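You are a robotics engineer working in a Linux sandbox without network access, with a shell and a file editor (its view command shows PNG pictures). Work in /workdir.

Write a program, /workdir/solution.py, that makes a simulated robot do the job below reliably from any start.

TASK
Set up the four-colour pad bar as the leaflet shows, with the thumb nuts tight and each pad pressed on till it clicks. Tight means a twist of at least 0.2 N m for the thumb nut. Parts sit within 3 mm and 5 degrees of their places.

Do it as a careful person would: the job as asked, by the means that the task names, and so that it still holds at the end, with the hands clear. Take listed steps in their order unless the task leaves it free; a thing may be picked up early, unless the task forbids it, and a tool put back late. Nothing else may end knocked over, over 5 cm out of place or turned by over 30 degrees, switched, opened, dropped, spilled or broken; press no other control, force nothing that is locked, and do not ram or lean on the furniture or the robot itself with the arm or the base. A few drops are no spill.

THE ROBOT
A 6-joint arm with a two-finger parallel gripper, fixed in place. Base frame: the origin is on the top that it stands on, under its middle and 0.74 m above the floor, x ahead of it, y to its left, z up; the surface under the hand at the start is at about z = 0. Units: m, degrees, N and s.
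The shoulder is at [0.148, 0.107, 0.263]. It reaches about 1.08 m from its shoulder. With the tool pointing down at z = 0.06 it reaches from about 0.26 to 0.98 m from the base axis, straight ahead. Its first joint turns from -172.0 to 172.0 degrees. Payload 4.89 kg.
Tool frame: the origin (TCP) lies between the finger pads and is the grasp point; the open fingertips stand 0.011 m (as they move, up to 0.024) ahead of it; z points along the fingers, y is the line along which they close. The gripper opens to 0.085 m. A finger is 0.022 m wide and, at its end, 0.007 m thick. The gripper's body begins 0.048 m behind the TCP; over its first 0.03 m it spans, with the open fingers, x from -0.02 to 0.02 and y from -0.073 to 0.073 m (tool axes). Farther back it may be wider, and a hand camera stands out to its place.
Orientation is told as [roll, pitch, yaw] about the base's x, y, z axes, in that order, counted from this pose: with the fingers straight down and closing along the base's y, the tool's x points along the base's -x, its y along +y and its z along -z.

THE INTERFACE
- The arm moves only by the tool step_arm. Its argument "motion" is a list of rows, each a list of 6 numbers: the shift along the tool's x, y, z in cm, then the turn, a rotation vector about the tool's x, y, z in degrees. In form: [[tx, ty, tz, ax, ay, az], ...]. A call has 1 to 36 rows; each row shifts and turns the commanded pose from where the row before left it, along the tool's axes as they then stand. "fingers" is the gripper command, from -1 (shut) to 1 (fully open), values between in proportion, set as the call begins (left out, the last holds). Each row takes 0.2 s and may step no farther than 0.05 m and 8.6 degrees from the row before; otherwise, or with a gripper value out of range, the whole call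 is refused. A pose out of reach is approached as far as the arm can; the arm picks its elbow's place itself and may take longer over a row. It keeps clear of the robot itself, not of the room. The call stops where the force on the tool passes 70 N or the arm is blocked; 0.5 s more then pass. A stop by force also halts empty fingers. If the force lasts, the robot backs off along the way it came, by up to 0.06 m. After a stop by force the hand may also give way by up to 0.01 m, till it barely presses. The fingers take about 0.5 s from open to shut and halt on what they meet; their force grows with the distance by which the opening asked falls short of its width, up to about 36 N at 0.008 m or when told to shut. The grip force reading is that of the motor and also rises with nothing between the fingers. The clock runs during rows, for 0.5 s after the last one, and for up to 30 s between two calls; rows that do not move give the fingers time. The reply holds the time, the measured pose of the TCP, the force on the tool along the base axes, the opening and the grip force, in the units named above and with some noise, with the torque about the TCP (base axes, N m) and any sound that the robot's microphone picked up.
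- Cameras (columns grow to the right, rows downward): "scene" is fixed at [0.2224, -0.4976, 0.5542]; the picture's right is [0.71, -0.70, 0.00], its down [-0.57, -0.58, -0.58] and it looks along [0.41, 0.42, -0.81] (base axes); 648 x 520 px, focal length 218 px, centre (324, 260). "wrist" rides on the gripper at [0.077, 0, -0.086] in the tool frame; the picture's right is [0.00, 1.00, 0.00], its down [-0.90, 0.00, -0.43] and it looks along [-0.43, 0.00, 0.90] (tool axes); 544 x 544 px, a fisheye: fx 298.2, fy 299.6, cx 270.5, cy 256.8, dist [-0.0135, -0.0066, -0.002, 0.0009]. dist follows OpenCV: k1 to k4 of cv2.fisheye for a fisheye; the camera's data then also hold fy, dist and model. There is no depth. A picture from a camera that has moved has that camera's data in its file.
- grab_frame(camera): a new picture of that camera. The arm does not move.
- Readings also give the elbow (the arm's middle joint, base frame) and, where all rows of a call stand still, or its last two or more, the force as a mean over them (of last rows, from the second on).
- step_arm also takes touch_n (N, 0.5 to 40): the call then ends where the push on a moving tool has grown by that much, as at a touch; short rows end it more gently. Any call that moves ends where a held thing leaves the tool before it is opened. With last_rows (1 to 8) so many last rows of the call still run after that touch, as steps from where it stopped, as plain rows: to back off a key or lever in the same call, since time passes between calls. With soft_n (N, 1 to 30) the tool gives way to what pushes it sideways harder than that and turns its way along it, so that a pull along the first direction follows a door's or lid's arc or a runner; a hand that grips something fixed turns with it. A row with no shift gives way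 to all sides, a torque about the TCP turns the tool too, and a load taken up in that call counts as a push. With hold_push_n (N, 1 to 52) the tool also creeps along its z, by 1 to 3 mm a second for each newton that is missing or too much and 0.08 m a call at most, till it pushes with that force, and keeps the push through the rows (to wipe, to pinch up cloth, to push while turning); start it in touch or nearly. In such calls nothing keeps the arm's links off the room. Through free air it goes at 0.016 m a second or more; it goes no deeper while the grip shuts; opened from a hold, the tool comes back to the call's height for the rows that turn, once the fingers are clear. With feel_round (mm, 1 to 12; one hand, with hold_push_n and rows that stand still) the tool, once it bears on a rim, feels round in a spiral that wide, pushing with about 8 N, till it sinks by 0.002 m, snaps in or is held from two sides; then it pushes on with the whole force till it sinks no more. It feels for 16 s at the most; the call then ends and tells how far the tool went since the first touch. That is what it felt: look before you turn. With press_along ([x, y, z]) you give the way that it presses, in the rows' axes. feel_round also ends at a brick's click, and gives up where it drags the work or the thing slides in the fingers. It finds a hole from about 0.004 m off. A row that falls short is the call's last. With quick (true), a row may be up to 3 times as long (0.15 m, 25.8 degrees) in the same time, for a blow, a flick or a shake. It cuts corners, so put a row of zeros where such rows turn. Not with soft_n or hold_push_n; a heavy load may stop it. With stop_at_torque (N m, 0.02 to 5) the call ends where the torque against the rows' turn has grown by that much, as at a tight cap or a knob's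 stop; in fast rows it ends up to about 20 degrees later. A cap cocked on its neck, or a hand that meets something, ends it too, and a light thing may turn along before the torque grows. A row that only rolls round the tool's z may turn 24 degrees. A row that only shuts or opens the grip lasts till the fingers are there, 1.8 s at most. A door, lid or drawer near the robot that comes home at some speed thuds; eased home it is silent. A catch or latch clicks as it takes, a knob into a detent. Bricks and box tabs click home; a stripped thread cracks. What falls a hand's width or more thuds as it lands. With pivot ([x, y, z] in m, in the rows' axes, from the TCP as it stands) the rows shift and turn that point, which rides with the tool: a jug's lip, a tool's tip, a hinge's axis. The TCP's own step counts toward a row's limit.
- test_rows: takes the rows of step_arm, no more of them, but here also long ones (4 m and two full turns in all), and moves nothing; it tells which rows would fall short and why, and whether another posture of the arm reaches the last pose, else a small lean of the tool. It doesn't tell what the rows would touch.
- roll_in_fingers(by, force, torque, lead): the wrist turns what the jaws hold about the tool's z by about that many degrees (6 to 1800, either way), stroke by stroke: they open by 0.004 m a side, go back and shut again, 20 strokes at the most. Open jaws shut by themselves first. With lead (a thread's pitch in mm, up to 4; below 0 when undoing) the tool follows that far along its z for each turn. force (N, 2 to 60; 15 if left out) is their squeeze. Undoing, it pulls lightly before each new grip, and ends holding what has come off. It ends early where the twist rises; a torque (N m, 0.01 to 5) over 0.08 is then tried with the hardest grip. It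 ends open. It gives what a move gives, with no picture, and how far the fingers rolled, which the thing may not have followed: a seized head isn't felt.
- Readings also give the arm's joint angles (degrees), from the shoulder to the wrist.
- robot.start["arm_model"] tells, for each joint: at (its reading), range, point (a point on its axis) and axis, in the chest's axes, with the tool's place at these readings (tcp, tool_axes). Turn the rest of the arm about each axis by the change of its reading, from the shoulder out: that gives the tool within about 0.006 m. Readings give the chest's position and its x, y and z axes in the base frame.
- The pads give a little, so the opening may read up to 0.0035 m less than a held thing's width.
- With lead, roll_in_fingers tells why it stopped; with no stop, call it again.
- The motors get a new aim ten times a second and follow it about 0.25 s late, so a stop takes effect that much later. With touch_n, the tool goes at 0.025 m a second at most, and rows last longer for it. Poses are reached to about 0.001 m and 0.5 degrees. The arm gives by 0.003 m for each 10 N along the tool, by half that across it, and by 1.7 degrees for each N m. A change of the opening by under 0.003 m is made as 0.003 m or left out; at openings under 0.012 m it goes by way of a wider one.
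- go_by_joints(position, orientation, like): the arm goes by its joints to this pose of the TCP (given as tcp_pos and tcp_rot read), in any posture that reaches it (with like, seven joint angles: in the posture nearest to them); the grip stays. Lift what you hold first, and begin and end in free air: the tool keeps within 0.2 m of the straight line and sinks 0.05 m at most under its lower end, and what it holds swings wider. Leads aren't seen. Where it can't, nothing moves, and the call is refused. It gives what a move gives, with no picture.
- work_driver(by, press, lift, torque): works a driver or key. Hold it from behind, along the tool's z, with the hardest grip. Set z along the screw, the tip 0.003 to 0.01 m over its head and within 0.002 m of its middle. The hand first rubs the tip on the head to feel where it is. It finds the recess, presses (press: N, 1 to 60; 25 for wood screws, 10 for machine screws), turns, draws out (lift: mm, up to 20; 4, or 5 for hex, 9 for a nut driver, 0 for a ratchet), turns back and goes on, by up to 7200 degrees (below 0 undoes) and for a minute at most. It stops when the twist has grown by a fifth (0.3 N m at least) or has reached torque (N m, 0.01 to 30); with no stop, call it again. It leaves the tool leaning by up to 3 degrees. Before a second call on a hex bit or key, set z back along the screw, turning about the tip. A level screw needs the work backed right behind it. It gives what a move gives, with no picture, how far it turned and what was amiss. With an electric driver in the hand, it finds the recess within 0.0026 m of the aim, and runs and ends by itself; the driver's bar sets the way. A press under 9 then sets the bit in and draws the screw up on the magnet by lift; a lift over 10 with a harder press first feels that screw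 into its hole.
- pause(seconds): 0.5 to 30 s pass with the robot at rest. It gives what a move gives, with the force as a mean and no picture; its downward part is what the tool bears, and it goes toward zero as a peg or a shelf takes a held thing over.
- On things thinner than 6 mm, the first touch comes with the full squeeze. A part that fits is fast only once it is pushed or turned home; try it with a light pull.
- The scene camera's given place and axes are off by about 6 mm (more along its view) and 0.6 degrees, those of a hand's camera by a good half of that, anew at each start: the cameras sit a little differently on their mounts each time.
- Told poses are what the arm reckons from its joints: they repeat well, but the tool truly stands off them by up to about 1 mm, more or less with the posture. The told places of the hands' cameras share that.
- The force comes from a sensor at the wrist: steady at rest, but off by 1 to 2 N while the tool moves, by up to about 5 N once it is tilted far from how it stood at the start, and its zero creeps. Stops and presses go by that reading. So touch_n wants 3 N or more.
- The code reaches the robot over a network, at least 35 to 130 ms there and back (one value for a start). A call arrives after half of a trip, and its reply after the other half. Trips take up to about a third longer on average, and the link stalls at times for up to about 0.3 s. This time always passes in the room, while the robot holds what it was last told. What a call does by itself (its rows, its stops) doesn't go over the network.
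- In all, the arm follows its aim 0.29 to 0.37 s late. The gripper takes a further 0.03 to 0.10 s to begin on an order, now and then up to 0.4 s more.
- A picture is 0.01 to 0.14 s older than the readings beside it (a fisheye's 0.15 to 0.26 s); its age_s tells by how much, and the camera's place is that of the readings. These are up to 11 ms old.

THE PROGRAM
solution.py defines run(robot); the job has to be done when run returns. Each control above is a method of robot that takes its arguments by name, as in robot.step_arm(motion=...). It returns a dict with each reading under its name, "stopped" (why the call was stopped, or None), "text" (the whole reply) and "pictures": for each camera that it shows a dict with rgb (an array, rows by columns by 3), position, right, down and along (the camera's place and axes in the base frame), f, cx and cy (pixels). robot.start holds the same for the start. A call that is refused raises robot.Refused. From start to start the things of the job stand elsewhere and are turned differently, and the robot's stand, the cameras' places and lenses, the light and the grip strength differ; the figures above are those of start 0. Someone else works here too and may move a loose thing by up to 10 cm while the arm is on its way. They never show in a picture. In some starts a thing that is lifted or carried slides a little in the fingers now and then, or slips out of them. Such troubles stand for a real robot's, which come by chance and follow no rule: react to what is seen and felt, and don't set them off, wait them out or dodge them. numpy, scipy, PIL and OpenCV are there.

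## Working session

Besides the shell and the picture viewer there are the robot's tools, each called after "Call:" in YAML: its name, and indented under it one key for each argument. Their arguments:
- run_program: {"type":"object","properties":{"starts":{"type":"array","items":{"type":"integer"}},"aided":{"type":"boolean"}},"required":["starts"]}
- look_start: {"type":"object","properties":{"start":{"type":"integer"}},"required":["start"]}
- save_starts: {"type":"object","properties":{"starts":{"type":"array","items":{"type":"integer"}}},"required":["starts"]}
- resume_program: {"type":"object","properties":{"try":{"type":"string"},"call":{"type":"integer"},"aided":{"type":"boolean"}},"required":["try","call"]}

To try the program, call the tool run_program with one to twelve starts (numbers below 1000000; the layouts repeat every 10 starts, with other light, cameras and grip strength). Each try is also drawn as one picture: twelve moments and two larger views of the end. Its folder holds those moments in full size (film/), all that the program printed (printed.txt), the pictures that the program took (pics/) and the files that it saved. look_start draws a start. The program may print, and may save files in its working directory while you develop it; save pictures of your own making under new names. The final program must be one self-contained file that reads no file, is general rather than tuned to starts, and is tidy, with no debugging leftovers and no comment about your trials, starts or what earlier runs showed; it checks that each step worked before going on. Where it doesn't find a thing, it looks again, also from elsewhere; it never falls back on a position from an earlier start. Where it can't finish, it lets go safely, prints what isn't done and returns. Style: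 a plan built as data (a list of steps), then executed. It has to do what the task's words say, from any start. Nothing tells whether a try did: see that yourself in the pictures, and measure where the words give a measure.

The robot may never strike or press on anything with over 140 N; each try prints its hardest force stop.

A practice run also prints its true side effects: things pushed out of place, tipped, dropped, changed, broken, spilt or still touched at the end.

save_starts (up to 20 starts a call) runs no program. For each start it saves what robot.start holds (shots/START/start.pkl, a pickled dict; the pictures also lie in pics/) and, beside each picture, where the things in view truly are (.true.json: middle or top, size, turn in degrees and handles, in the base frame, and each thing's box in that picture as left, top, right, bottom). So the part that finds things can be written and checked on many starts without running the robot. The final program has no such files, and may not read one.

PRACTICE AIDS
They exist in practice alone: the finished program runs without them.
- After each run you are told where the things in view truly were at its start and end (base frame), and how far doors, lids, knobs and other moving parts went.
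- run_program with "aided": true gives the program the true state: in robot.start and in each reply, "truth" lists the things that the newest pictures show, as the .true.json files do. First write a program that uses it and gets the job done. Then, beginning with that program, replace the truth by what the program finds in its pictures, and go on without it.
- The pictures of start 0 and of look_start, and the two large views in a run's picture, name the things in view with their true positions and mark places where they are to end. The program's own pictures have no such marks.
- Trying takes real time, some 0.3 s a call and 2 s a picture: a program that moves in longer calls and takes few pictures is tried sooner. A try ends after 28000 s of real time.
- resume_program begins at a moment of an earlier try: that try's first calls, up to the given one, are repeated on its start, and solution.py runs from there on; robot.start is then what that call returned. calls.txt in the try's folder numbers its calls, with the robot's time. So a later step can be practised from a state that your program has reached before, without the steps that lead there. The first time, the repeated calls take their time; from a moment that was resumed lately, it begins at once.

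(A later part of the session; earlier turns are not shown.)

```bash
cd /workdir && cat src/c_view.py src/d_fit.py
```

```text
# ---------------------------------------------------------------- pictures

CAMERA_MOUNT = shift(0.077, 0, -0.086) @ turn(y=-25.52) @ turn(z=90)  # as told, in the tool frame
LENS_RADIUS = 315  # pixels; the fisheye is dark farther out


def tip_reach(gap):
    """How far the fingertips stand ahead of the TCP."""
    return np.interp(gap, (0, 0.026, 0.042, 0.05, 0.06, 0.085), (0.0242, 0.024, 0.0225, 0.0213, 0.019, 0.0112))


def hand_solids(gap):
    """The fingers, their links and the palm as convex solids in the tool frame."""
    tip, inner = tip_reach(gap), gap / 2

    def section(half, near, far, z):
        return [[x, y, z] for x in (-half, half) for y in (near, far)]

    finger = (section(0.011, inner, inner + 0.007, tip) + section(0.011, inner, inner + 0.012, tip - 0.006)
              + section(0.011, inner, inner + 0.014, tip - 0.02))
    root = finger[8:] + section(0.014, inner, inner + 0.017, tip - 0.038)
    link = root[4:] + section(0.014, inner, inner + 0.032, tip - 0.048) + section(0.02, 0.01, 0.069, -0.075)
    solids = [np.array(solid) * [1, side, 1] for solid in (finger, root, link) for side in (-1, 1)]
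    return solids + [box(0.075, 0.085, -0.085, -0.064)]


def tint(rgb):
    """Red against green and green against blue, which shade leaves alone, and the brightness."""
    logs = np.log(rgb + 6.0)
    return np.stack([logs[..., 0] - logs[..., 1], logs[..., 1] - logs[..., 2], logs[..., 1]], -1)


def sample(image, pixels):
    pixels = pixels.astype(np.float32)
    flat = pixels.reshape(len(pixels), -1, 2)
    values = cv2.remap(image, flat[..., 0], flat[..., 1], cv2.INTER_LINEAR)
    return values.reshape(pixels.shape[:-1] + image.shape[2:])


class View:
    """A picture, sorted into colours, with the camera that took it."""

    def __init__(self, picture, mount=None, gap=0.085):
        self.rgb = picture["rgb"].astype(np.float32)
        self.focal = np.array([picture["f"], picture.get("fy", picture["f"])])
        self.centre = np.array([picture["cx"], picture["cy"]])
        self.dist = picture.get("dist")
        axes = np.array([picture["right"], picture["down"], picture["along"]]).T
        self.pose = shift(*picture["position"])
        self.pose[:3, :3] = Rotation.from_matrix(axes).as_matrix()
        self.open = np.full(self.rgb.shape[:2], mount is None, np.uint8)
        if mount is not None:
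            self.tool = self.pose @ inv(CAMERA_MOUNT)
            self.pose = self.tool @ mount
            cv2.circle(self.open, tuple(int(c) for c in self.centre), LENS_RADIUS, 1, -1)
            for solid in hand_solids(gap):
                self.open &= 1 - self.mask(apply(self.tool, solid), 3)
        self.sort_colours()

    def sort_colours(self):
        tints = tint(cv2.GaussianBlur(self.rgb, (0, 0), 0.9))
        some = tints[::3, ::3][self.open[::3, ::3] > 0]
        beige = some[(some[:, 1] > 0.1) & (some[:, 1] < 0.35) & (some[:, 0] > -0.02) & (some[:, 0] < 0.16) & (some[:, 2] > 4.2)]
        table = np.median(beige, 0) if len(beige) > 100 else np.array([0.07, 0.2, 5.0])
        red, warm, light = np.moveaxis(tints - table, -1, 0)
        self.light = light.astype(np.float32)
        yellow = (red > -0.16) & (red < 0.3) & (warm > 0.14)
        self.colours = {name: mask.astype(np.float32) for name, mask in {
            "table": (abs(red) < 0.06) & (warm > -0.09) & (warm < 0.12) & (light > -1.3),
            "steel": (red > -0.2) & (red < 0.03) & (warm > -0.38) & (warm < -0.09) & (light > -1.2),
            "green": (red < -0.16) & (warm > 0.08),
            "red": (red > 0.17) & (warm < 0.15),
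            "blue": (red < -0.14) & (warm < -0.34),
            "yellow": yellow,
            "brass": yellow | (tints[..., 2] > np.log(250)) & (red < 0.01) & (light > 0.05),  # it glares white
        }.items()}

    @property
    def eye(self):
        return self.pose[:3, 3]

    def project(self, points, pose=None):
        pose = self.pose if pose is None else pose
        local = (np.asarray(points) - pose[:3, 3]) @ pose[:3, :3]
        if self.dist is None:
            return self.centre + self.focal * local[..., :2] / np.maximum(local[..., 2:], 1e-3)
        off_axis = norm(local[..., :2], axis=-1, keepdims=True) + 1e-12
        angle = np.minimum(np.arctan2(off_axis, local[..., 2:]), 1.5)
        bent = angle * np.polyval([*self.dist[::-1], 1], angle ** 2)
        return self.centre + self.focal * local[..., :2] * bent / off_axis

    def silhouette(self, solid):
        """The corners of a convex solid's outline, anticlockwise as seen."""
        rays = solid - self.eye
        along = rays.mean(0)
        across = np.cross(along, [0.31, 0.95, 0.02])
        flat = rays @ np.array([across, np.cross(across, along) / norm(along)]).T / np.maximum(rays @ along, 1e-6)[:, None]
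        return solid[cv2.convexHull((1000 * flat).astype(np.float32), returnPoints=False)[:, 0]]

    def mask(self, solid, grow=0):
        """The pixels that a convex solid covers."""
        outline = np.round(8 * self.project(along_loop(self.silhouette(solid), 0.008)[0])).astype(np.int32)
        mask = cv2.fillPoly(np.zeros(self.rgb.shape[:2], np.uint8), [outline], 1, shift=3)
        if grow:
            cv2.polylines(mask, [outline], True, int(grow > 0), 2 * abs(grow), shift=3)
        return mask

    def without(self, things):
        """The pixels that neither the hand nor these things cover."""
        free = self.open.copy()
        for thing in things:
            for solid in thing.shape.solids:
                free &= 1 - self.mask(apply(thing.pose, solid), 1)
        return free


def along_loop(corners, spacing):
    """Points along a closed polygon and its direction at each."""
    sides = np.roll(corners, -1, 0) - corners
    lengths = norm(sides, axis=1) + 1e-12
    ends = np.cumsum(lengths)
    count = int(np.clip(ends[-1] / spacing, 16, 240))
    at = (np.arange(count) + 0.5) * ends[-1] / count
    side = np.searchsorted(ends, at)
    ways = sides[side] / lengths[side, None]
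    return corners[side] + ways * (at - ends[side] + lengths[side])[:, None], ways


# ---------------------------------------------------------------- fitting a shape to pictures

ON_TABLE = (0.01, 0.01, 0, 0, 0, 10)  # how free a pose is along and about x, y and z
Edges = namedtuple("Edges", "points normals pixels weights")
FAR_REACH = 8  # pixels; beyond it only an edge between two colours can be told from others


def model_edges(view, thing):
    """Points on the edges that a camera sees of a thing, in its frame: (points, directions, inner colour, weight)."""
    shape, to_own = thing.shape, inv(thing.pose)
    eye = apply(to_own, view.eye)
    spacing = max(3 * norm(eye) / view.focal[0], 0.0008)
    groups = []
    for solid, colour in shape.outlines:
        corners = apply(to_own, view.silhouette(apply(thing.pose, solid)))
        points, ways = along_loop(corners, spacing / 2 if colour == "upright" else spacing)
        keep = np.ones(len(points), bool)
        if colour == "upright":
            keep = points[:, 2] < solid[:, 2].max() - 0.004
        elif shape.kind == "holder":  # its sides mirror the table
            keep = points[:, 2] > shape.height - 1e-5
        groups.append((points[keep], ways[keep], colour, 0.5 if colour == "metal" else 1.0))
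    for rim in shape.rims:
        points, ways = along_loop(rim, spacing)
        side_shows = np.sum(np.cross(ways, UP) * (eye - points), 1) > 0
        if eye[2] > rim[0, 2]:
            groups.append((points[side_shows], ways[side_shows], None, 0.5))
            if not shape.outlines:
                groups.append((points[~side_shows], ways[~side_shows], None, 1.0))
    groups += [(*along_loop(hole, spacing / 2), None, 1.0) for hole in shape.holes if eye[2] > hole[0, 2]]
    return [group for group in groups if len(group[0])]


def hidden(eye, points, things):
    """Which points some things hide from the eye."""
    result = np.zeros(len(points), bool)
    for thing in things:
        own_eye, own_points = (apply(inv(thing.pose), p) for p in (eye, points))
        for planes in thing.shape.planes:
            start = own_points @ planes[:, :3].T + planes[:, 3] + 0.0002
            rate = (own_eye - own_points) @ planes[:, :3].T + 1e-12
            crossing = -start / rate
            enters = np.where(rate < 0, crossing, 0).max(1)
            result |= np.maximum(enters, 0) < np.where(rate > 0, crossing, 1).min(1)
    return result


def match_edges(view, thing, reach, others):
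    """Looks across each model edge that is in sight, up to reach pixels either way, for the edge in the picture."""
    found = [(np.zeros((0, 3)), np.zeros((0, 2)), np.zeros((0, 2)), np.zeros(0))]
    offsets = np.arange(-2 * reach - 4, 2 * reach + 5) / 2
    for points, ways, colour, weight in model_edges(view, thing):
        if reach > FAR_REACH and colour not in view.colours:
            continue
        pixels = view.project(apply(thing.pose, points))
        tangents = view.project(apply(thing.pose, points + 1e-4 * ways)) - pixels
        tangents /= norm(tangents, axis=1, keepdims=True) + 1e-12
        normals = tangents[:, ::-1] * [-1, 1]
        lines = pixels[:, None] + normals[:, None] * offsets[:, None]
        profile = sum(sample(view.rgb, lines + tangents[:, None] * step) for step in (-1, 0, 1)) / 3
        slope = norm(profile[:, 6:-2] - profile[:, 2:-6], axis=2) / 2
        score = slope * np.exp(-0.5 * (offsets[4:-4] / reach) ** 2)
        if colour in view.colours:
            inside = sample(view.colours[colour], lines)
            on_steel = (colour == "steel" and reach < FAR_REACH) & (inside.min(1, keepdims=True) > 0.5)
            score *= 0.1 + 0.5 * on_steel + np.clip(inside[:, :-8] - inside[:, 8:], 0, 1)
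        elif colour:  # bright steel is full of reflections, so the edge is the one with even ground outside it
            light = sample(view.light, lines)
            score *= np.exp(-4 * abs(light[:, 8:] - np.median(light[:, -4:], axis=1, keepdims=True)))
        peaks = np.pad((slope[:, 1:-1] >= slope[:, :-2]) & (slope[:, 1:-1] > slope[:, 2:]), ((0, 0), (1, 1)))
        best = np.clip(np.argmax(score * peaks, 1), 1, slope.shape[1] - 2)
        rows = np.arange(len(points))
        before, at, after = (slope[rows, best + k] for k in (-1, 0, 1))
        offset = offsets[4 + best] + 0.25 * (before - after) / np.minimum(before - 2 * at + after, -1e-6)
        strength = np.clip((score * peaks)[rows, best] / 12, 0, 1)
        weights = weight * strength * (strength > 0.15)
        shown = (sample(view.open, lines).min(1) > 0) & ~hidden(view.eye, apply(thing.pose, points), [thing, *others])
        found.append([x[shown] for x in (points, normals, pixels + normals * np.clip(offset, -reach, reach)[:, None], weights)])
    return Edges(*(np.concatenate(column) for column in zip(*found)))


def nudge(pose, change, axes=np.eye(4)):
    """A pose shifted and turned about its own origin, along and about the given axes."""
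    frame = placed(axes, pose[:3, 3])
    return frame @ shift(*change[:3]) @ turn(*change[3:]) @ inv(frame) @ pose


def fit_all(views, things, freedom=ON_TABLE, reaches=(6, 3, 2), axes=np.eye(4), others=(), mount_freedom=(0,) * 6):
    """Moves things, and if allowed the camera on its mount, till the models' edges lie on those seen.

    Returns the moved things and for each the share of its edge points that found their edge.
    """
    things = [Thing(thing.shape, thing.pose) for thing in things]
    scale = np.concatenate([*[freedom] * len(things), mount_freedom])
    total = np.zeros(len(scale))

    def levers(points, pull, frame):
        return np.hstack([pull @ frame[:3, :3], np.radians(np.cross(points - frame[:3, 3], pull)) @ frame[:3, :3]])

    for reach in reaches:
        matches = [(view, k, match_edges(view, thing, reach, others)) for view in views for k, thing in enumerate(things)]
        for _ in range(4):
            normal, gradient, hits = np.eye(len(scale)), -total, [[] for _ in things]
            for view, k, edges in matches:
                points = apply(things[k].pose, edges.points)
                across = np.sum(edges.normals * (view.project(points + 1e-5 * np.eye(4, 3)[:, None]) - edges.pixels), 2)
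                miss, pull = across[3], (across[:3] - across[3]).T / 1e-5
                rows = np.zeros((len(miss), len(scale)))
                rows[:, 6 * k:6 * k + 6] = levers(points, pull, placed(axes, things[k].pose[:3, 3]))
                rows[:, -6:] = -levers(points, pull, view.pose)
                rows *= scale
                weighted = rows.T * edges.weights / (1 + (4 * miss / reach) ** 2)
                normal, gradient = normal + weighted @ rows, gradient - weighted @ miss
                hits[k].extend((abs(miss) < 1) & (edges.weights > 0))
            step = np.linalg.solve(normal, gradient)
            total += step
            *changes, camera = (step * scale).reshape(-1, 6)
            for thing, change in zip(things, changes):
                thing.pose = nudge(thing.pose, change, axes)
            for view in views:
                view.pose = nudge(view.pose, camera, view.pose)
    return things, [np.sum(h) / max(len(h), 12) for h in hits]


def fit(views, thing, reaches=None, **options):
    """Fits one thing; unless told otherwise, it may lie about a centimetre off."""
    widest = 0.011 * views[0].focal[0] / norm(thing.middle - views[0].eye)
    things, support = fit_all(views, [thing], reaches=reaches or [*np.geomspace(widest, 2, 4).round().astype(int), 2], **options)
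    return things[0], support[0]
```

```bash
cd /workdir && cat src/e_find.py src/f_arm.py
```

```text
# ---------------------------------------------------------------- finding things in pictures

LYING_LEAN, LYING_AXIS = 97.0, 0.0233  # a pad on its side: its lean and the height of its foot's middle


def grid(middle, half, cell, z=0.0):
    steps = np.arange(-half, half, cell)
    return np.stack([*np.meshgrid(middle[0] + steps, middle[1] + steps), np.full((len(steps),) * 2, z)], -1)


def stencil(length, width, angle, cell, border):
    """Weights that reward a filled rectangle (a disc, if there is no length) in empty surroundings."""
    half = int((np.hypot(length, width) / 2 + border) / cell) + 2
    x, y = np.meshgrid(*[np.arange(-half, half + 1) * cell] * 2)
    c, s, _ = toward(angle)
    outside = np.maximum(abs(c * x + s * y) - length / 2, abs(c * y - s * x) - width / 2) if length else np.hypot(x, y) - width / 2
    inner, outer = outside < 0, (outside > border / 3) & (outside < border)
    return (inner / inner.sum() - outer / outer.sum()).astype(np.float32)


def best_places(evidence, places, length, width, border, least, most):
    """The poses at which a stencil fits the evidence best."""
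    cell = places[0, 1, 0] - places[0, 0, 0]
    if evidence.sum() * cell ** 2 < 0.3 * width * max(length, width):
        return []
    angles = np.arange(0, 180, min(10, 1.5 / length)) if length else [0]
    scores = np.array([cv2.filter2D(evidence, -1, stencil(length, width, a, cell, border)) for a in angles])
    best, poses = scores.max(0), []
    while len(poses) < most and best.max() > least:
        row, column = np.unravel_index(best.argmax(), best.shape)
        poses.append(shift(*places[row, column, :2]) @ turn(z=angles[scores[:, row, column].argmax()]))
        cv2.circle(best, (int(column), int(row)), int(0.9 * width / cell), 0, -1)
    return poses


def darkness(view, points, around):
    """How much darker the picture is at some points than at others."""
    spots, ground = (sample(view.light, view.project(p)) for p in (points, around))
    return np.median(ground) - spots.mean()


def hole_contrast(view, thing):
    """How dark a thing's holes are against the face around them."""
    values = []
    for hole in thing.shape.holes:
        middle = hole.mean(0)
        inside, around = (apply(thing.pose, middle + k * (hole - middle)) for k in (0.5, 1.9))
        values.append(darkness(view, inside, around))
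    return np.mean(values)


def in_sight(view, thing, free):
    """The share of a thing, with a margin around it, that a picture shows."""
    reach = thing.corners - thing.middle
    return sample(free, view.project(thing.corners + 0.005 * reach / norm(reach, axis=1, keepdims=True))).mean()


def coloured_part(view, thing, grow=0):
    """The pixels that should have a thing's own colour."""
    shape = thing.shape
    mask = view.mask(apply(thing.pose, shape.body[4:] if shape.kind == "holder" else shape.body), grow)
    if shape.kind == "pad" and apply(inv(thing.pose), view.eye)[2] < PAD_FOOT:
        mask &= 1 - view.mask(apply(thing.pose, shape.solids[1]), -grow)
    for hole in shape.holes:
        mask &= 1 - view.mask(apply(thing.pose, hole), -grow)
    return mask


def filled(view, thing):
    """The share of a thing's outline that has its colour."""
    inside = (coloured_part(view, thing, -2) & view.open) > 0
    return view.colours[thing.shape.colour][inside].sum() / max(inside.sum(), 20)


def likeness(view, thing, free):
    """How well a picture bears a thing out, up to 1: its colour should fill its outline and end there."""
    colour = view.colours[thing.shape.colour]
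    inside = (coloured_part(view, thing, -1) & free) > 0
    around = (view.mask(thing.corners, 5) > view.mask(thing.corners, 2)) & (free > 0)
    if inside.sum() < 20 or around.sum() < 20:
        return 0.0
    return colour[inside].mean() - colour[around].mean()


def find_bar(view):
    """The bar as a single picture shows it, or None."""
    places = grid(view.eye + view.pose[:3, 2] * 0.4 * view.eye[2], 0.7, 0.004, 0.012)
    evidence = 0.5 + 0.5 * (view.colours["steel"] - view.colours["table"]) * view.open
    for pose in best_places(sample(evidence, view.project(places)), places, 0.37, 0.109, 0.03, 0.45, 3):
        bar, _ = fit([view], Thing(BAR, pose), reaches=(8, 4, 2))
        if in_sight(view, bar, view.open) > 0.6 and likeness(view, bar, view.open) > 0.55:
            return bar
    return None


def facing_front(views, bar):
    """The bar, turned and shifted so that its studs lie on the dark marks of their feet, and how dark those are."""
    feet = [(station_frame(colour), x) for colour in COLOURS for x in (STUD_X, PIN_X)]
    poses = np.array([bar.pose @ turn(z=end) @ shift(x, y) for end in (0, 180)
                      for x in np.arange(-0.03, 0.03, 0.002) for y in np.arange(-0.01, 0.01, 0.002)])
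    marks = np.zeros(len(poses))
    for sign, radius in ((-1, 0.002), (1, 0.010)):
        points = np.vstack([apply(frame, ring(radius, 0.003, x, n=8)) for frame, x in feet])
        marks += sign * np.mean([sample(view.light, view.project(apply_each(poses, points))).mean(1) for view in views], 0)
    return Thing(BAR, poses[marks.argmax()]), marks.max()


def find_leaflet(views, bar):
    """The leaflet on its stand behind the bar, or None."""
    foot = np.stack(np.meshgrid(np.linspace(-0.2, 0.2, 9), 0, (0.012, 0.03)), -1).reshape(-1, 3)
    sides = np.stack(np.meshgrid((-1, 1), 0, np.linspace(0.02, 0.2, 6)), -1).reshape(-1, 3)
    paper = apply(turn(x=-28), np.vstack([foot, sides * [0.2, 1, 1]]))
    beside = np.vstack([apply(turn(x=90), foot), apply(turn(x=-28), sides * [0.225, 1, 1])])
    turns = [turn(z=angle) for angle in range(-21, 22, 3)]
    poses = np.array([bar.pose @ shift(x, y) @ turned for x in np.arange(-0.3, 0.3, 0.015)
                      for y in np.arange(0.09, 0.3, 0.012) for turned in turns])
    score = np.zeros(len(poses))
    for sign, points in ((1, paper), (-1, beside)):
        places = apply_each(poses, points)
        score += sign * np.mean([sample(view.colours["steel"] * view.open, view.project(places)).mean(1) for view in views], 0)
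    return Thing(LEAFLET, poses[score.argmax()]) if score.max() > 0.2 else None


def lying(shape, middle, direction):
    """The pose of a pad that lies on its side with its tip in a direction."""
    pose = turn(z=direction) @ turn(y=LYING_LEAN)
    foot = middle - pose[:3, 2] * (shape.height + PAD_FOOT) * 0.45
    return placed(pose, [foot[0], foot[1], LYING_AXIS])


def right_way_round(views, plate_part):
    """A plate turned so that its holes lie on those that the pictures show."""
    def merit(angle):
        end, support = fit(views, Thing(plate_part.shape, plate_part.pose @ turn(z=angle)), reaches=(2,))
        return support + 0.2 * np.mean([hole_contrast(view, end) for view in views]) - 0.03 * bool(angle)

    return Thing(plate_part.shape, plate_part.pose @ turn(z=max((0, 180), key=merit)))


def settle(view, shape, pose, free):
    """The best fit of a shape near a rough pose: which end of a plate has the holes, how a pad lies."""
    thing, support = fit([view], Thing(shape, pose))
    if shape.is_plate:
        return fit([view], right_way_round([view], thing), reaches=(3, 2))[0]
    if shape.kind == "pad":
        if support > 0.75 and likeness(view, thing, free) > 0.97:
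            return thing
        tries = [Thing(shape, lying(shape, pose[:3, 3], angle)) for angle in range(0, 360, 20)]
        tries.sort(key=lambda t: -likeness(view, t, free))
        fits = [fit([view], t, freedom=(0.01, 0.01, 0, 0, 0, 30)) for t in tries[:3]]
        return max([(thing, support + 0.05)] + fits, key=lambda pair: likeness(view, pair[0], free) + 0.5 * pair[1])[0]
    return thing


def sightings(view, shape, known):
    """Whatever in a picture might be a loose part of this shape, other than the known things."""
    free = view.without(known)
    middle = view.eye + view.pose[:3, 2] * 0.4 * view.eye[2]
    places = grid(middle, min(0.4, 1.2 * view.eye[2]), 0.003 if shape.is_plate else 0.002,
                  shape.height * (0.55 if shape.kind == "pad" else 1))
    evidence = sample(view.colours[shape.colour] * free, view.project(places))
    size = (PLATE_LENGTH if shape.is_plate else 0, 0.04 if shape.kind == "pad" else shape.width)
    for pose in best_places(evidence, places, *size, 0.012, 0.45, 7 if shape in (HOLDER, NUT) else 3):
        part = settle(view, shape, pose, free)
        holed = not shape.holes or hole_contrast(view, part) > 0.1
        if holed and in_sight(view, part, view.open) > 0.85 and likeness(view, part, free) > 0.8:
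            yield part


def find_parts(views, wanted, known):
    """Loose parts that the pictures agree on, other than the known things; wanted tells how many of each shape."""
    parts = []
    for shape, count in wanted.items():
        for view in views:
            if sum(part.shape is shape for part in parts) >= count:
                break
            for part in sightings(view, shape, known + parts):
                witnesses = [other for other in views if in_sight(other, part, other.open) > 0.85]
                part, _ = fit(witnesses, part, reaches=(4, 2))
                part = right_way_round(witnesses, part) if shape.is_plate else part
                alone = all(other.distance([part.middle]) > 0.004 for other in known + parts)
                if alone and np.median([likeness(other, part, other.open) for other in witnesses]) > 0.75:
                    parts.append(part)
    return parts


def colour_votes(views, shape, known, middle, half, cell, heights):
    """A block of places and, from -1 to 1, how well the pictures bear out a loose part's colour at each."""
    places = np.array([grid(middle, half, cell, z) for z in heights])
    alike = [thing for thing in known if thing.shape in KIT or shape is HOLDER]
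    votes = np.mean([sample(view.colours[shape.colour] * view.without(alike) - view.colours["table"] * view.open,
                            view.project(np.vstack(places))) for view in views], 0)
    return places, np.where(places[..., 2] < 0, -1, votes.reshape(places.shape[:3]))


def blobs(views, shape, known, middle):
    """Places at which the pictures agree on a shape's colour, the clearest first."""
    places, votes = colour_votes(views, shape, known, middle, 0.6, 0.005, np.arange(0.005, 0.05, 0.005))
    score = uniform_filter(votes, (2, *[int(shape.width / 0.008)] * 2))
    while score.max() > 0.15:
        place = places.reshape(-1, 3)[score.argmax()]
        yield place
        score[norm(places - place, axis=-1) < 0.06] = 0


def credibility(views, part, known):
    """How well pictures bear out a part that need not stand, up to 2. It ought to touch the table."""
    _, support = fit(views, part, (2,), freedom=(0,) * 6, others=known)
    alike = [likeness(view, part, view.open) for view in views if in_sight(view, part, view.open) > 0.5]
    return support + np.median(alike or 0) - np.clip(100 * abs(part.corners[:, 2].min()) - 0.1, 0, 0.2)


def find_any_way_up(views, shape, known, place):
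    """A part near a place, however it lies, or None.

    Many random poses each work their way into the space that has its colour; the best are then fitted to the edges.
    """
    random, centre, cell = np.random.default_rng(0), shape.body.mean(0), 0.002
    points = 0.95 * random.choice(surface(shape.body, 0.01) - centre, 60)
    places, votes = colour_votes(views, shape, known, place, 0.09, cell, np.arange(-2 * cell, 0.1, cell))
    poses = np.array([shift(*place) @ turn(*vector) for vector in Rotation.random(300, random).as_rotvec(degrees=True)])
    for spread in np.geomspace(0.01, 0.001, 10):
        changes = [shift(*move) @ turn(*1200 * swing) for move, swing in random.normal(0, spread, (15, 2, 3))]
        tries = poses[:, None] @ np.array([np.eye(4), *changes])
        cells = (apply_each(tries.reshape(-1, 4, 4), points) - places[0, 0, 0]) / cell
        scores = map_coordinates(votes, cells.T[::-1], order=1, cval=-1).mean(0).reshape(tries.shape[:2])
        poses = tries[np.arange(len(tries)), scores.argmax(1)][np.argsort(-scores.max(1))]
    parts = [Thing(shape, pose @ turn(x=180 * (shape.is_plate and pose[2, 2] < 0)) @ shift(*-centre)) for pose in poses[:120]]
    for count, reaches in ((20, (8, 5, 3)), (4, (5, 3, 2, 2)), (1, (2,))):
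        parts.sort(key=lambda part: -credibility(views, part, known))
        parts = [fit(views, part, reaches, freedom=(0.01,) * 3 + (15,) * 3, others=known)[0] for part in parts[:count]]
    part = right_way_round(views, parts[0]) if shape.is_plate else parts[0]
    note("any way up", shape.name, part.middle * 1000, lean(part.pose), credibility(views, part, known))
    if credibility(views, part, known) < 1.35:
        return None
    return part.upright() if part.stands else part


# ---------------------------------------------------------------- the arm

SHOULDER = np.array([0.06, 0.0, 0.263])
SIDE_OFFSET, KNUCKLE_OFFSET, WRIST_BACK = 0.134, 0.100, 0.242
MOST_STRETCH, MOST_SPIN, LEAST_RADIUS = 0.803, 166.0, 0.27
FULL_OPENING, FREE_STEP, CARRYING_STEP = 0.085, 0.035, 0.024
STILL = [0.0] * 6
Posture = namedtuple("Posture", "spin stretch radius wrist knuckle side")


class Setback(Exception):
    """Something did not go as it should, so that the step has to be tried afresh."""


def pointing_down(position, facing):
    """The tool's pose with the fingers straight down and the camera toward a heading."""
    return shift(*position) @ turn(z=facing) @ turn(x=180)


def raised(pose, height):
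    return shift(z=height) @ pose


def unspun(position, along):
    """The tool's pose with the last joint at zero, and the direction of the elbow's axis."""
    wrist = position - WRIST_BACK * along - SHOULDER
    side = toward(heading(wrist) + 90 - np.degrees(np.arcsin(min(SIDE_OFFSET / norm(wrist[:2]), 1))))
    return frame_at(position, side - along * (side @ along), along), side


def posture(tool):
    """How the arm stands when the tool is at a pose."""
    zero, side = unspun(tool[:3, 3], tool[:3, 2])
    wrist, knuckle = apply(zero, [[0, 0, -WRIST_BACK], [KNUCKLE_OFFSET, 0, -WRIST_BACK]])
    spin = heading(zero[:3, :3].T @ tool[:3, 0])
    return Posture(spin, norm(knuckle - SIDE_OFFSET * side - SHOULDER), apart(wrist, SHOULDER), wrist, knuckle, side)


def in_reach(tool):
    stand = posture(tool)
    return abs(stand.spin) < MOST_SPIN and stand.stretch < MOST_STRETCH and stand.radius > LEAST_RADIUS


def within_reach(tool):
    """The nearest pose that the arm reaches, along the line from its base and about the tool's axis."""
    outward = toward(heading(tool[:3, 3] - SHOULDER))
    for _ in range(100):
        stand = posture(tool)
        if stand.radius > LEAST_RADIUS + 0.04 and stand.stretch < MOST_STRETCH - 0.005:
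            break
        tool = shift(*outward * (0.01 if stand.radius < 0.5 else -0.01)) @ tool
    return tool @ turn(z=np.clip(stand.spin, 2 - MOST_SPIN, MOST_SPIN - 2) - stand.spin)


def way(start, goal, step=FREE_STEP, swing=7.0):
    """Poses from start to goal, evenly and gently, round the arm's base and without winding up its last joint."""
    spins = posture(start).spin, posture(goal).spin
    rotation = turn_between(start, goal)
    direct = abs(spins[1] - spins[0]) < 45 and norm(rotation) < 45
    keep_off = min(apart(start[:3, 3], SHOULDER), apart(goal[:3, 3], SHOULDER), 0.4)

    def pose_at(share):
        position = (1 - share) * start[:3, 3] + share * goal[:3, 3]
        position += toward(heading(position - SHOULDER)) * max(keep_off - apart(position, SHOULDER), 0)
        if direct:
            return placed(start @ turn(*rotation * share), position)
        along = (1 - share) * start[:3, 2] + share * goal[:3, 2]
        return unspun(position, along / norm(along))[0] @ turn(z=(1 - share) * spins[0] + share * spins[1])

    shares = np.linspace(0, 1, 2 if apart(start[:3, 3], goal[:3, 3]) < 0.03 and direct else 25)
    poses = [pose_at(share) for share in shares]
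    efforts = [max(norm(a[:3, 3] - b[:3, 3]) / step, norm(turn_between(a, b)) / swing) + 1e-9 for a, b in zip(poses, poses[1:])]
    count = int(np.ceil(sum(efforts)))
    paces = np.cumsum([0.5] + [1.0] * (count - 1) + [0.5] if count > 1 else [1.0])
    return [pose_at(share) for share in np.interp(paces * sum(efforts) / paces[-1], np.cumsum([0] + efforts), shares)]


def way_through(start, goals, step=FREE_STEP):
    return [pose for a, b in zip([start, *goals], goals) for pose in way(a, b, step)]


def rows_along(start, poses):
    return [[*(100 * (inv(a) @ b)[:3, 3]).tolist(), *turn_between(a, b).tolist()] for a, b in zip([start] + poses, poses)]


class Arm:
    """The robot's controls in terms of poses."""

    def __init__(self, robot):
        self.robot, self.heard = robot, ""
        self.take(robot.start)
        self.pose, self.landings = self.reading, 0

    def take(self, reply):
        """Notes a reply's readings and gives the reason for which the call stopped, if it did."""
        self.reply, self.gap = reply, reply["finger_gap"]
        self.reading = shift(*reply["tcp_pos"])
        self.reading[:3, :3] = Rotation.from_euler("xyz", reply["tcp_rot"], degrees=True).as_matrix()
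        self.reading = self.reading @ turn(y=180)
        self.force = np.array(reply.get("mean force", reply["wrist_force"]))
        self.heard += " ".join(line for line in reply["text"].splitlines() if line.startswith("heard"))
        return reply.get("stopped")

    def follow(self, poses, **options):
        """Runs through poses, in as many calls as it takes, and tells why it stopped, if it did.

        The arm lands a little beside its aim each time, so the aim is reckoned from the readings of several moves.
        """
        rows, stop = rows_along(self.pose, poses) + [STILL] * 2, None
        for first in range(0, len(rows), 36):
            stop = self.take(self.robot.step_arm(motion=rows[first:first + 36], **options))
            trace(self, options)
            if stop:
                break
        aim = poses[-1]
        if stop or "hold_push_n" in options:
            aim, self.landings = raised(aim, self.reading[2, 3] - aim[2, 3]), 0
        off, swing = (inv(aim) @ self.reading)[:3, 3], turn_between(aim, self.reading)
        note("agree", off * 1000, swing) if norm(off) > 0.0015 or norm(swing) > 0.8 else None
        self.landings = 0 if norm(off) > 0.0015 or norm(swing) > 0.8 else min(self.landings + 1, 4)
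        self.pose = aim @ shift(*off / (self.landings + 1)) @ turn(*swing / (self.landings + 1))
        return stop

    def go(self, *goals, step=FREE_STEP, **options):
        """Moves freely through some poses."""
        stop = self.follow(way_through(self.pose, goals, step), **options)
        miss = norm((self.pose - goals[-1])[:3, 3])
        if stop or miss > 0.01:
            raise Setback(stop or f"a move fell short by {miss:.3f} m")
        if miss > 0.001:
            self.follow(way(self.pose, goals[-1]))

    def feel_down(self, height, force, step=0.004):
        """Lowers the tool by a height unless it meets something first; tells how much of the height is left."""
        goal = raised(self.pose, -height)
        self.follow(way(self.pose, goal, step), touch_n=force)
        return self.pose[2, 3] - goal[2, 3]

    def press(self, force, poses, **options):
        """Runs through poses while the tool pushes downward."""
        return self.follow(poses, hold_push_n=force, press_along=(-self.pose[2, :3]).tolist(), **options)

    def fingers(self, opening):
        self.follow([self.pose], fingers=finger_command(opening))

    def roll(self, **options):
        stop = self.take(self.robot.roll_in_fingers(**options))
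        trace(self, {})
        self.pose, self.landings = self.reading, 0
        return stop

    def can_go(self, *goals):
        """Whether the arm gets through some poses without meeting the robot or the end of a joint."""
        poses = way_through(self.pose, goals)
        some = poses[::-(len(poses) // 36 + 1)][::-1]
        return "would fall short" not in self.robot.test_rows(motion=rows_along(self.pose, some))["text"]

    def view(self, mount):
        return View(self.robot.grab_frame(camera="wrist")["pictures"]["wrist"], mount, self.gap)


def finger_command(opening):
    return float(np.clip(2 * opening / FULL_OPENING - 1, -1, 1))


@lru_cache
def hand_model(millimetres):
    """For an opening: points on the fingers and on the rest of the hand, and the whole as a shape."""
    solids = hand_solids(millimetres / 1000) + [box(0.075, 0.06, -0.13, -0.07, 0.0675), rod(0.046, -0.19, -0.08, n=8)]
    fingers = np.vstack([surface(solid, 0.004) for solid in solids[:2]])
    return fingers, np.vstack([surface(solid, 0.015) for solid in solids[2:]]), Shape("hand", solids)


def clearance(tool, opening, things, load=None):
    """How near the hand, the wrist and a load (a thing in the tool's frame) come to some things and the table."""
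    fingers, rest, hand = hand_model(round(1000 * opening))
    stand = posture(tool)
    joints = np.array([stand.wrist, stand.knuckle, stand.knuckle + 0.03 * stand.side, stand.knuckle - SIDE_OFFSET * stand.side])
    rest = apply(tool, rest)
    points = np.vstack([apply(tool, fingers), rest])
    if load:
        points = np.vstack([points, apply(tool @ load.pose, load.shape.skin)])
    gaps = [0.05, rest[:, 2].min() - 0.003, joints[:, 2].min() - 0.07]
    for thing in things:
        if apart(thing.middle, tool[:3, 3]) < thing.shape.radius + 0.15 + 0.3 * norm(tool[:2, 2]):
            gaps.append(thing.distance(points))
        gaps.append(thing.distance(joints, 0.12) - 0.07)
        if thing.shape is BAR:
            gaps.append(Thing(hand, tool).distance(apply(thing.pose, BAR_TIPS)) - 0.004)
    return min(gaps)
```

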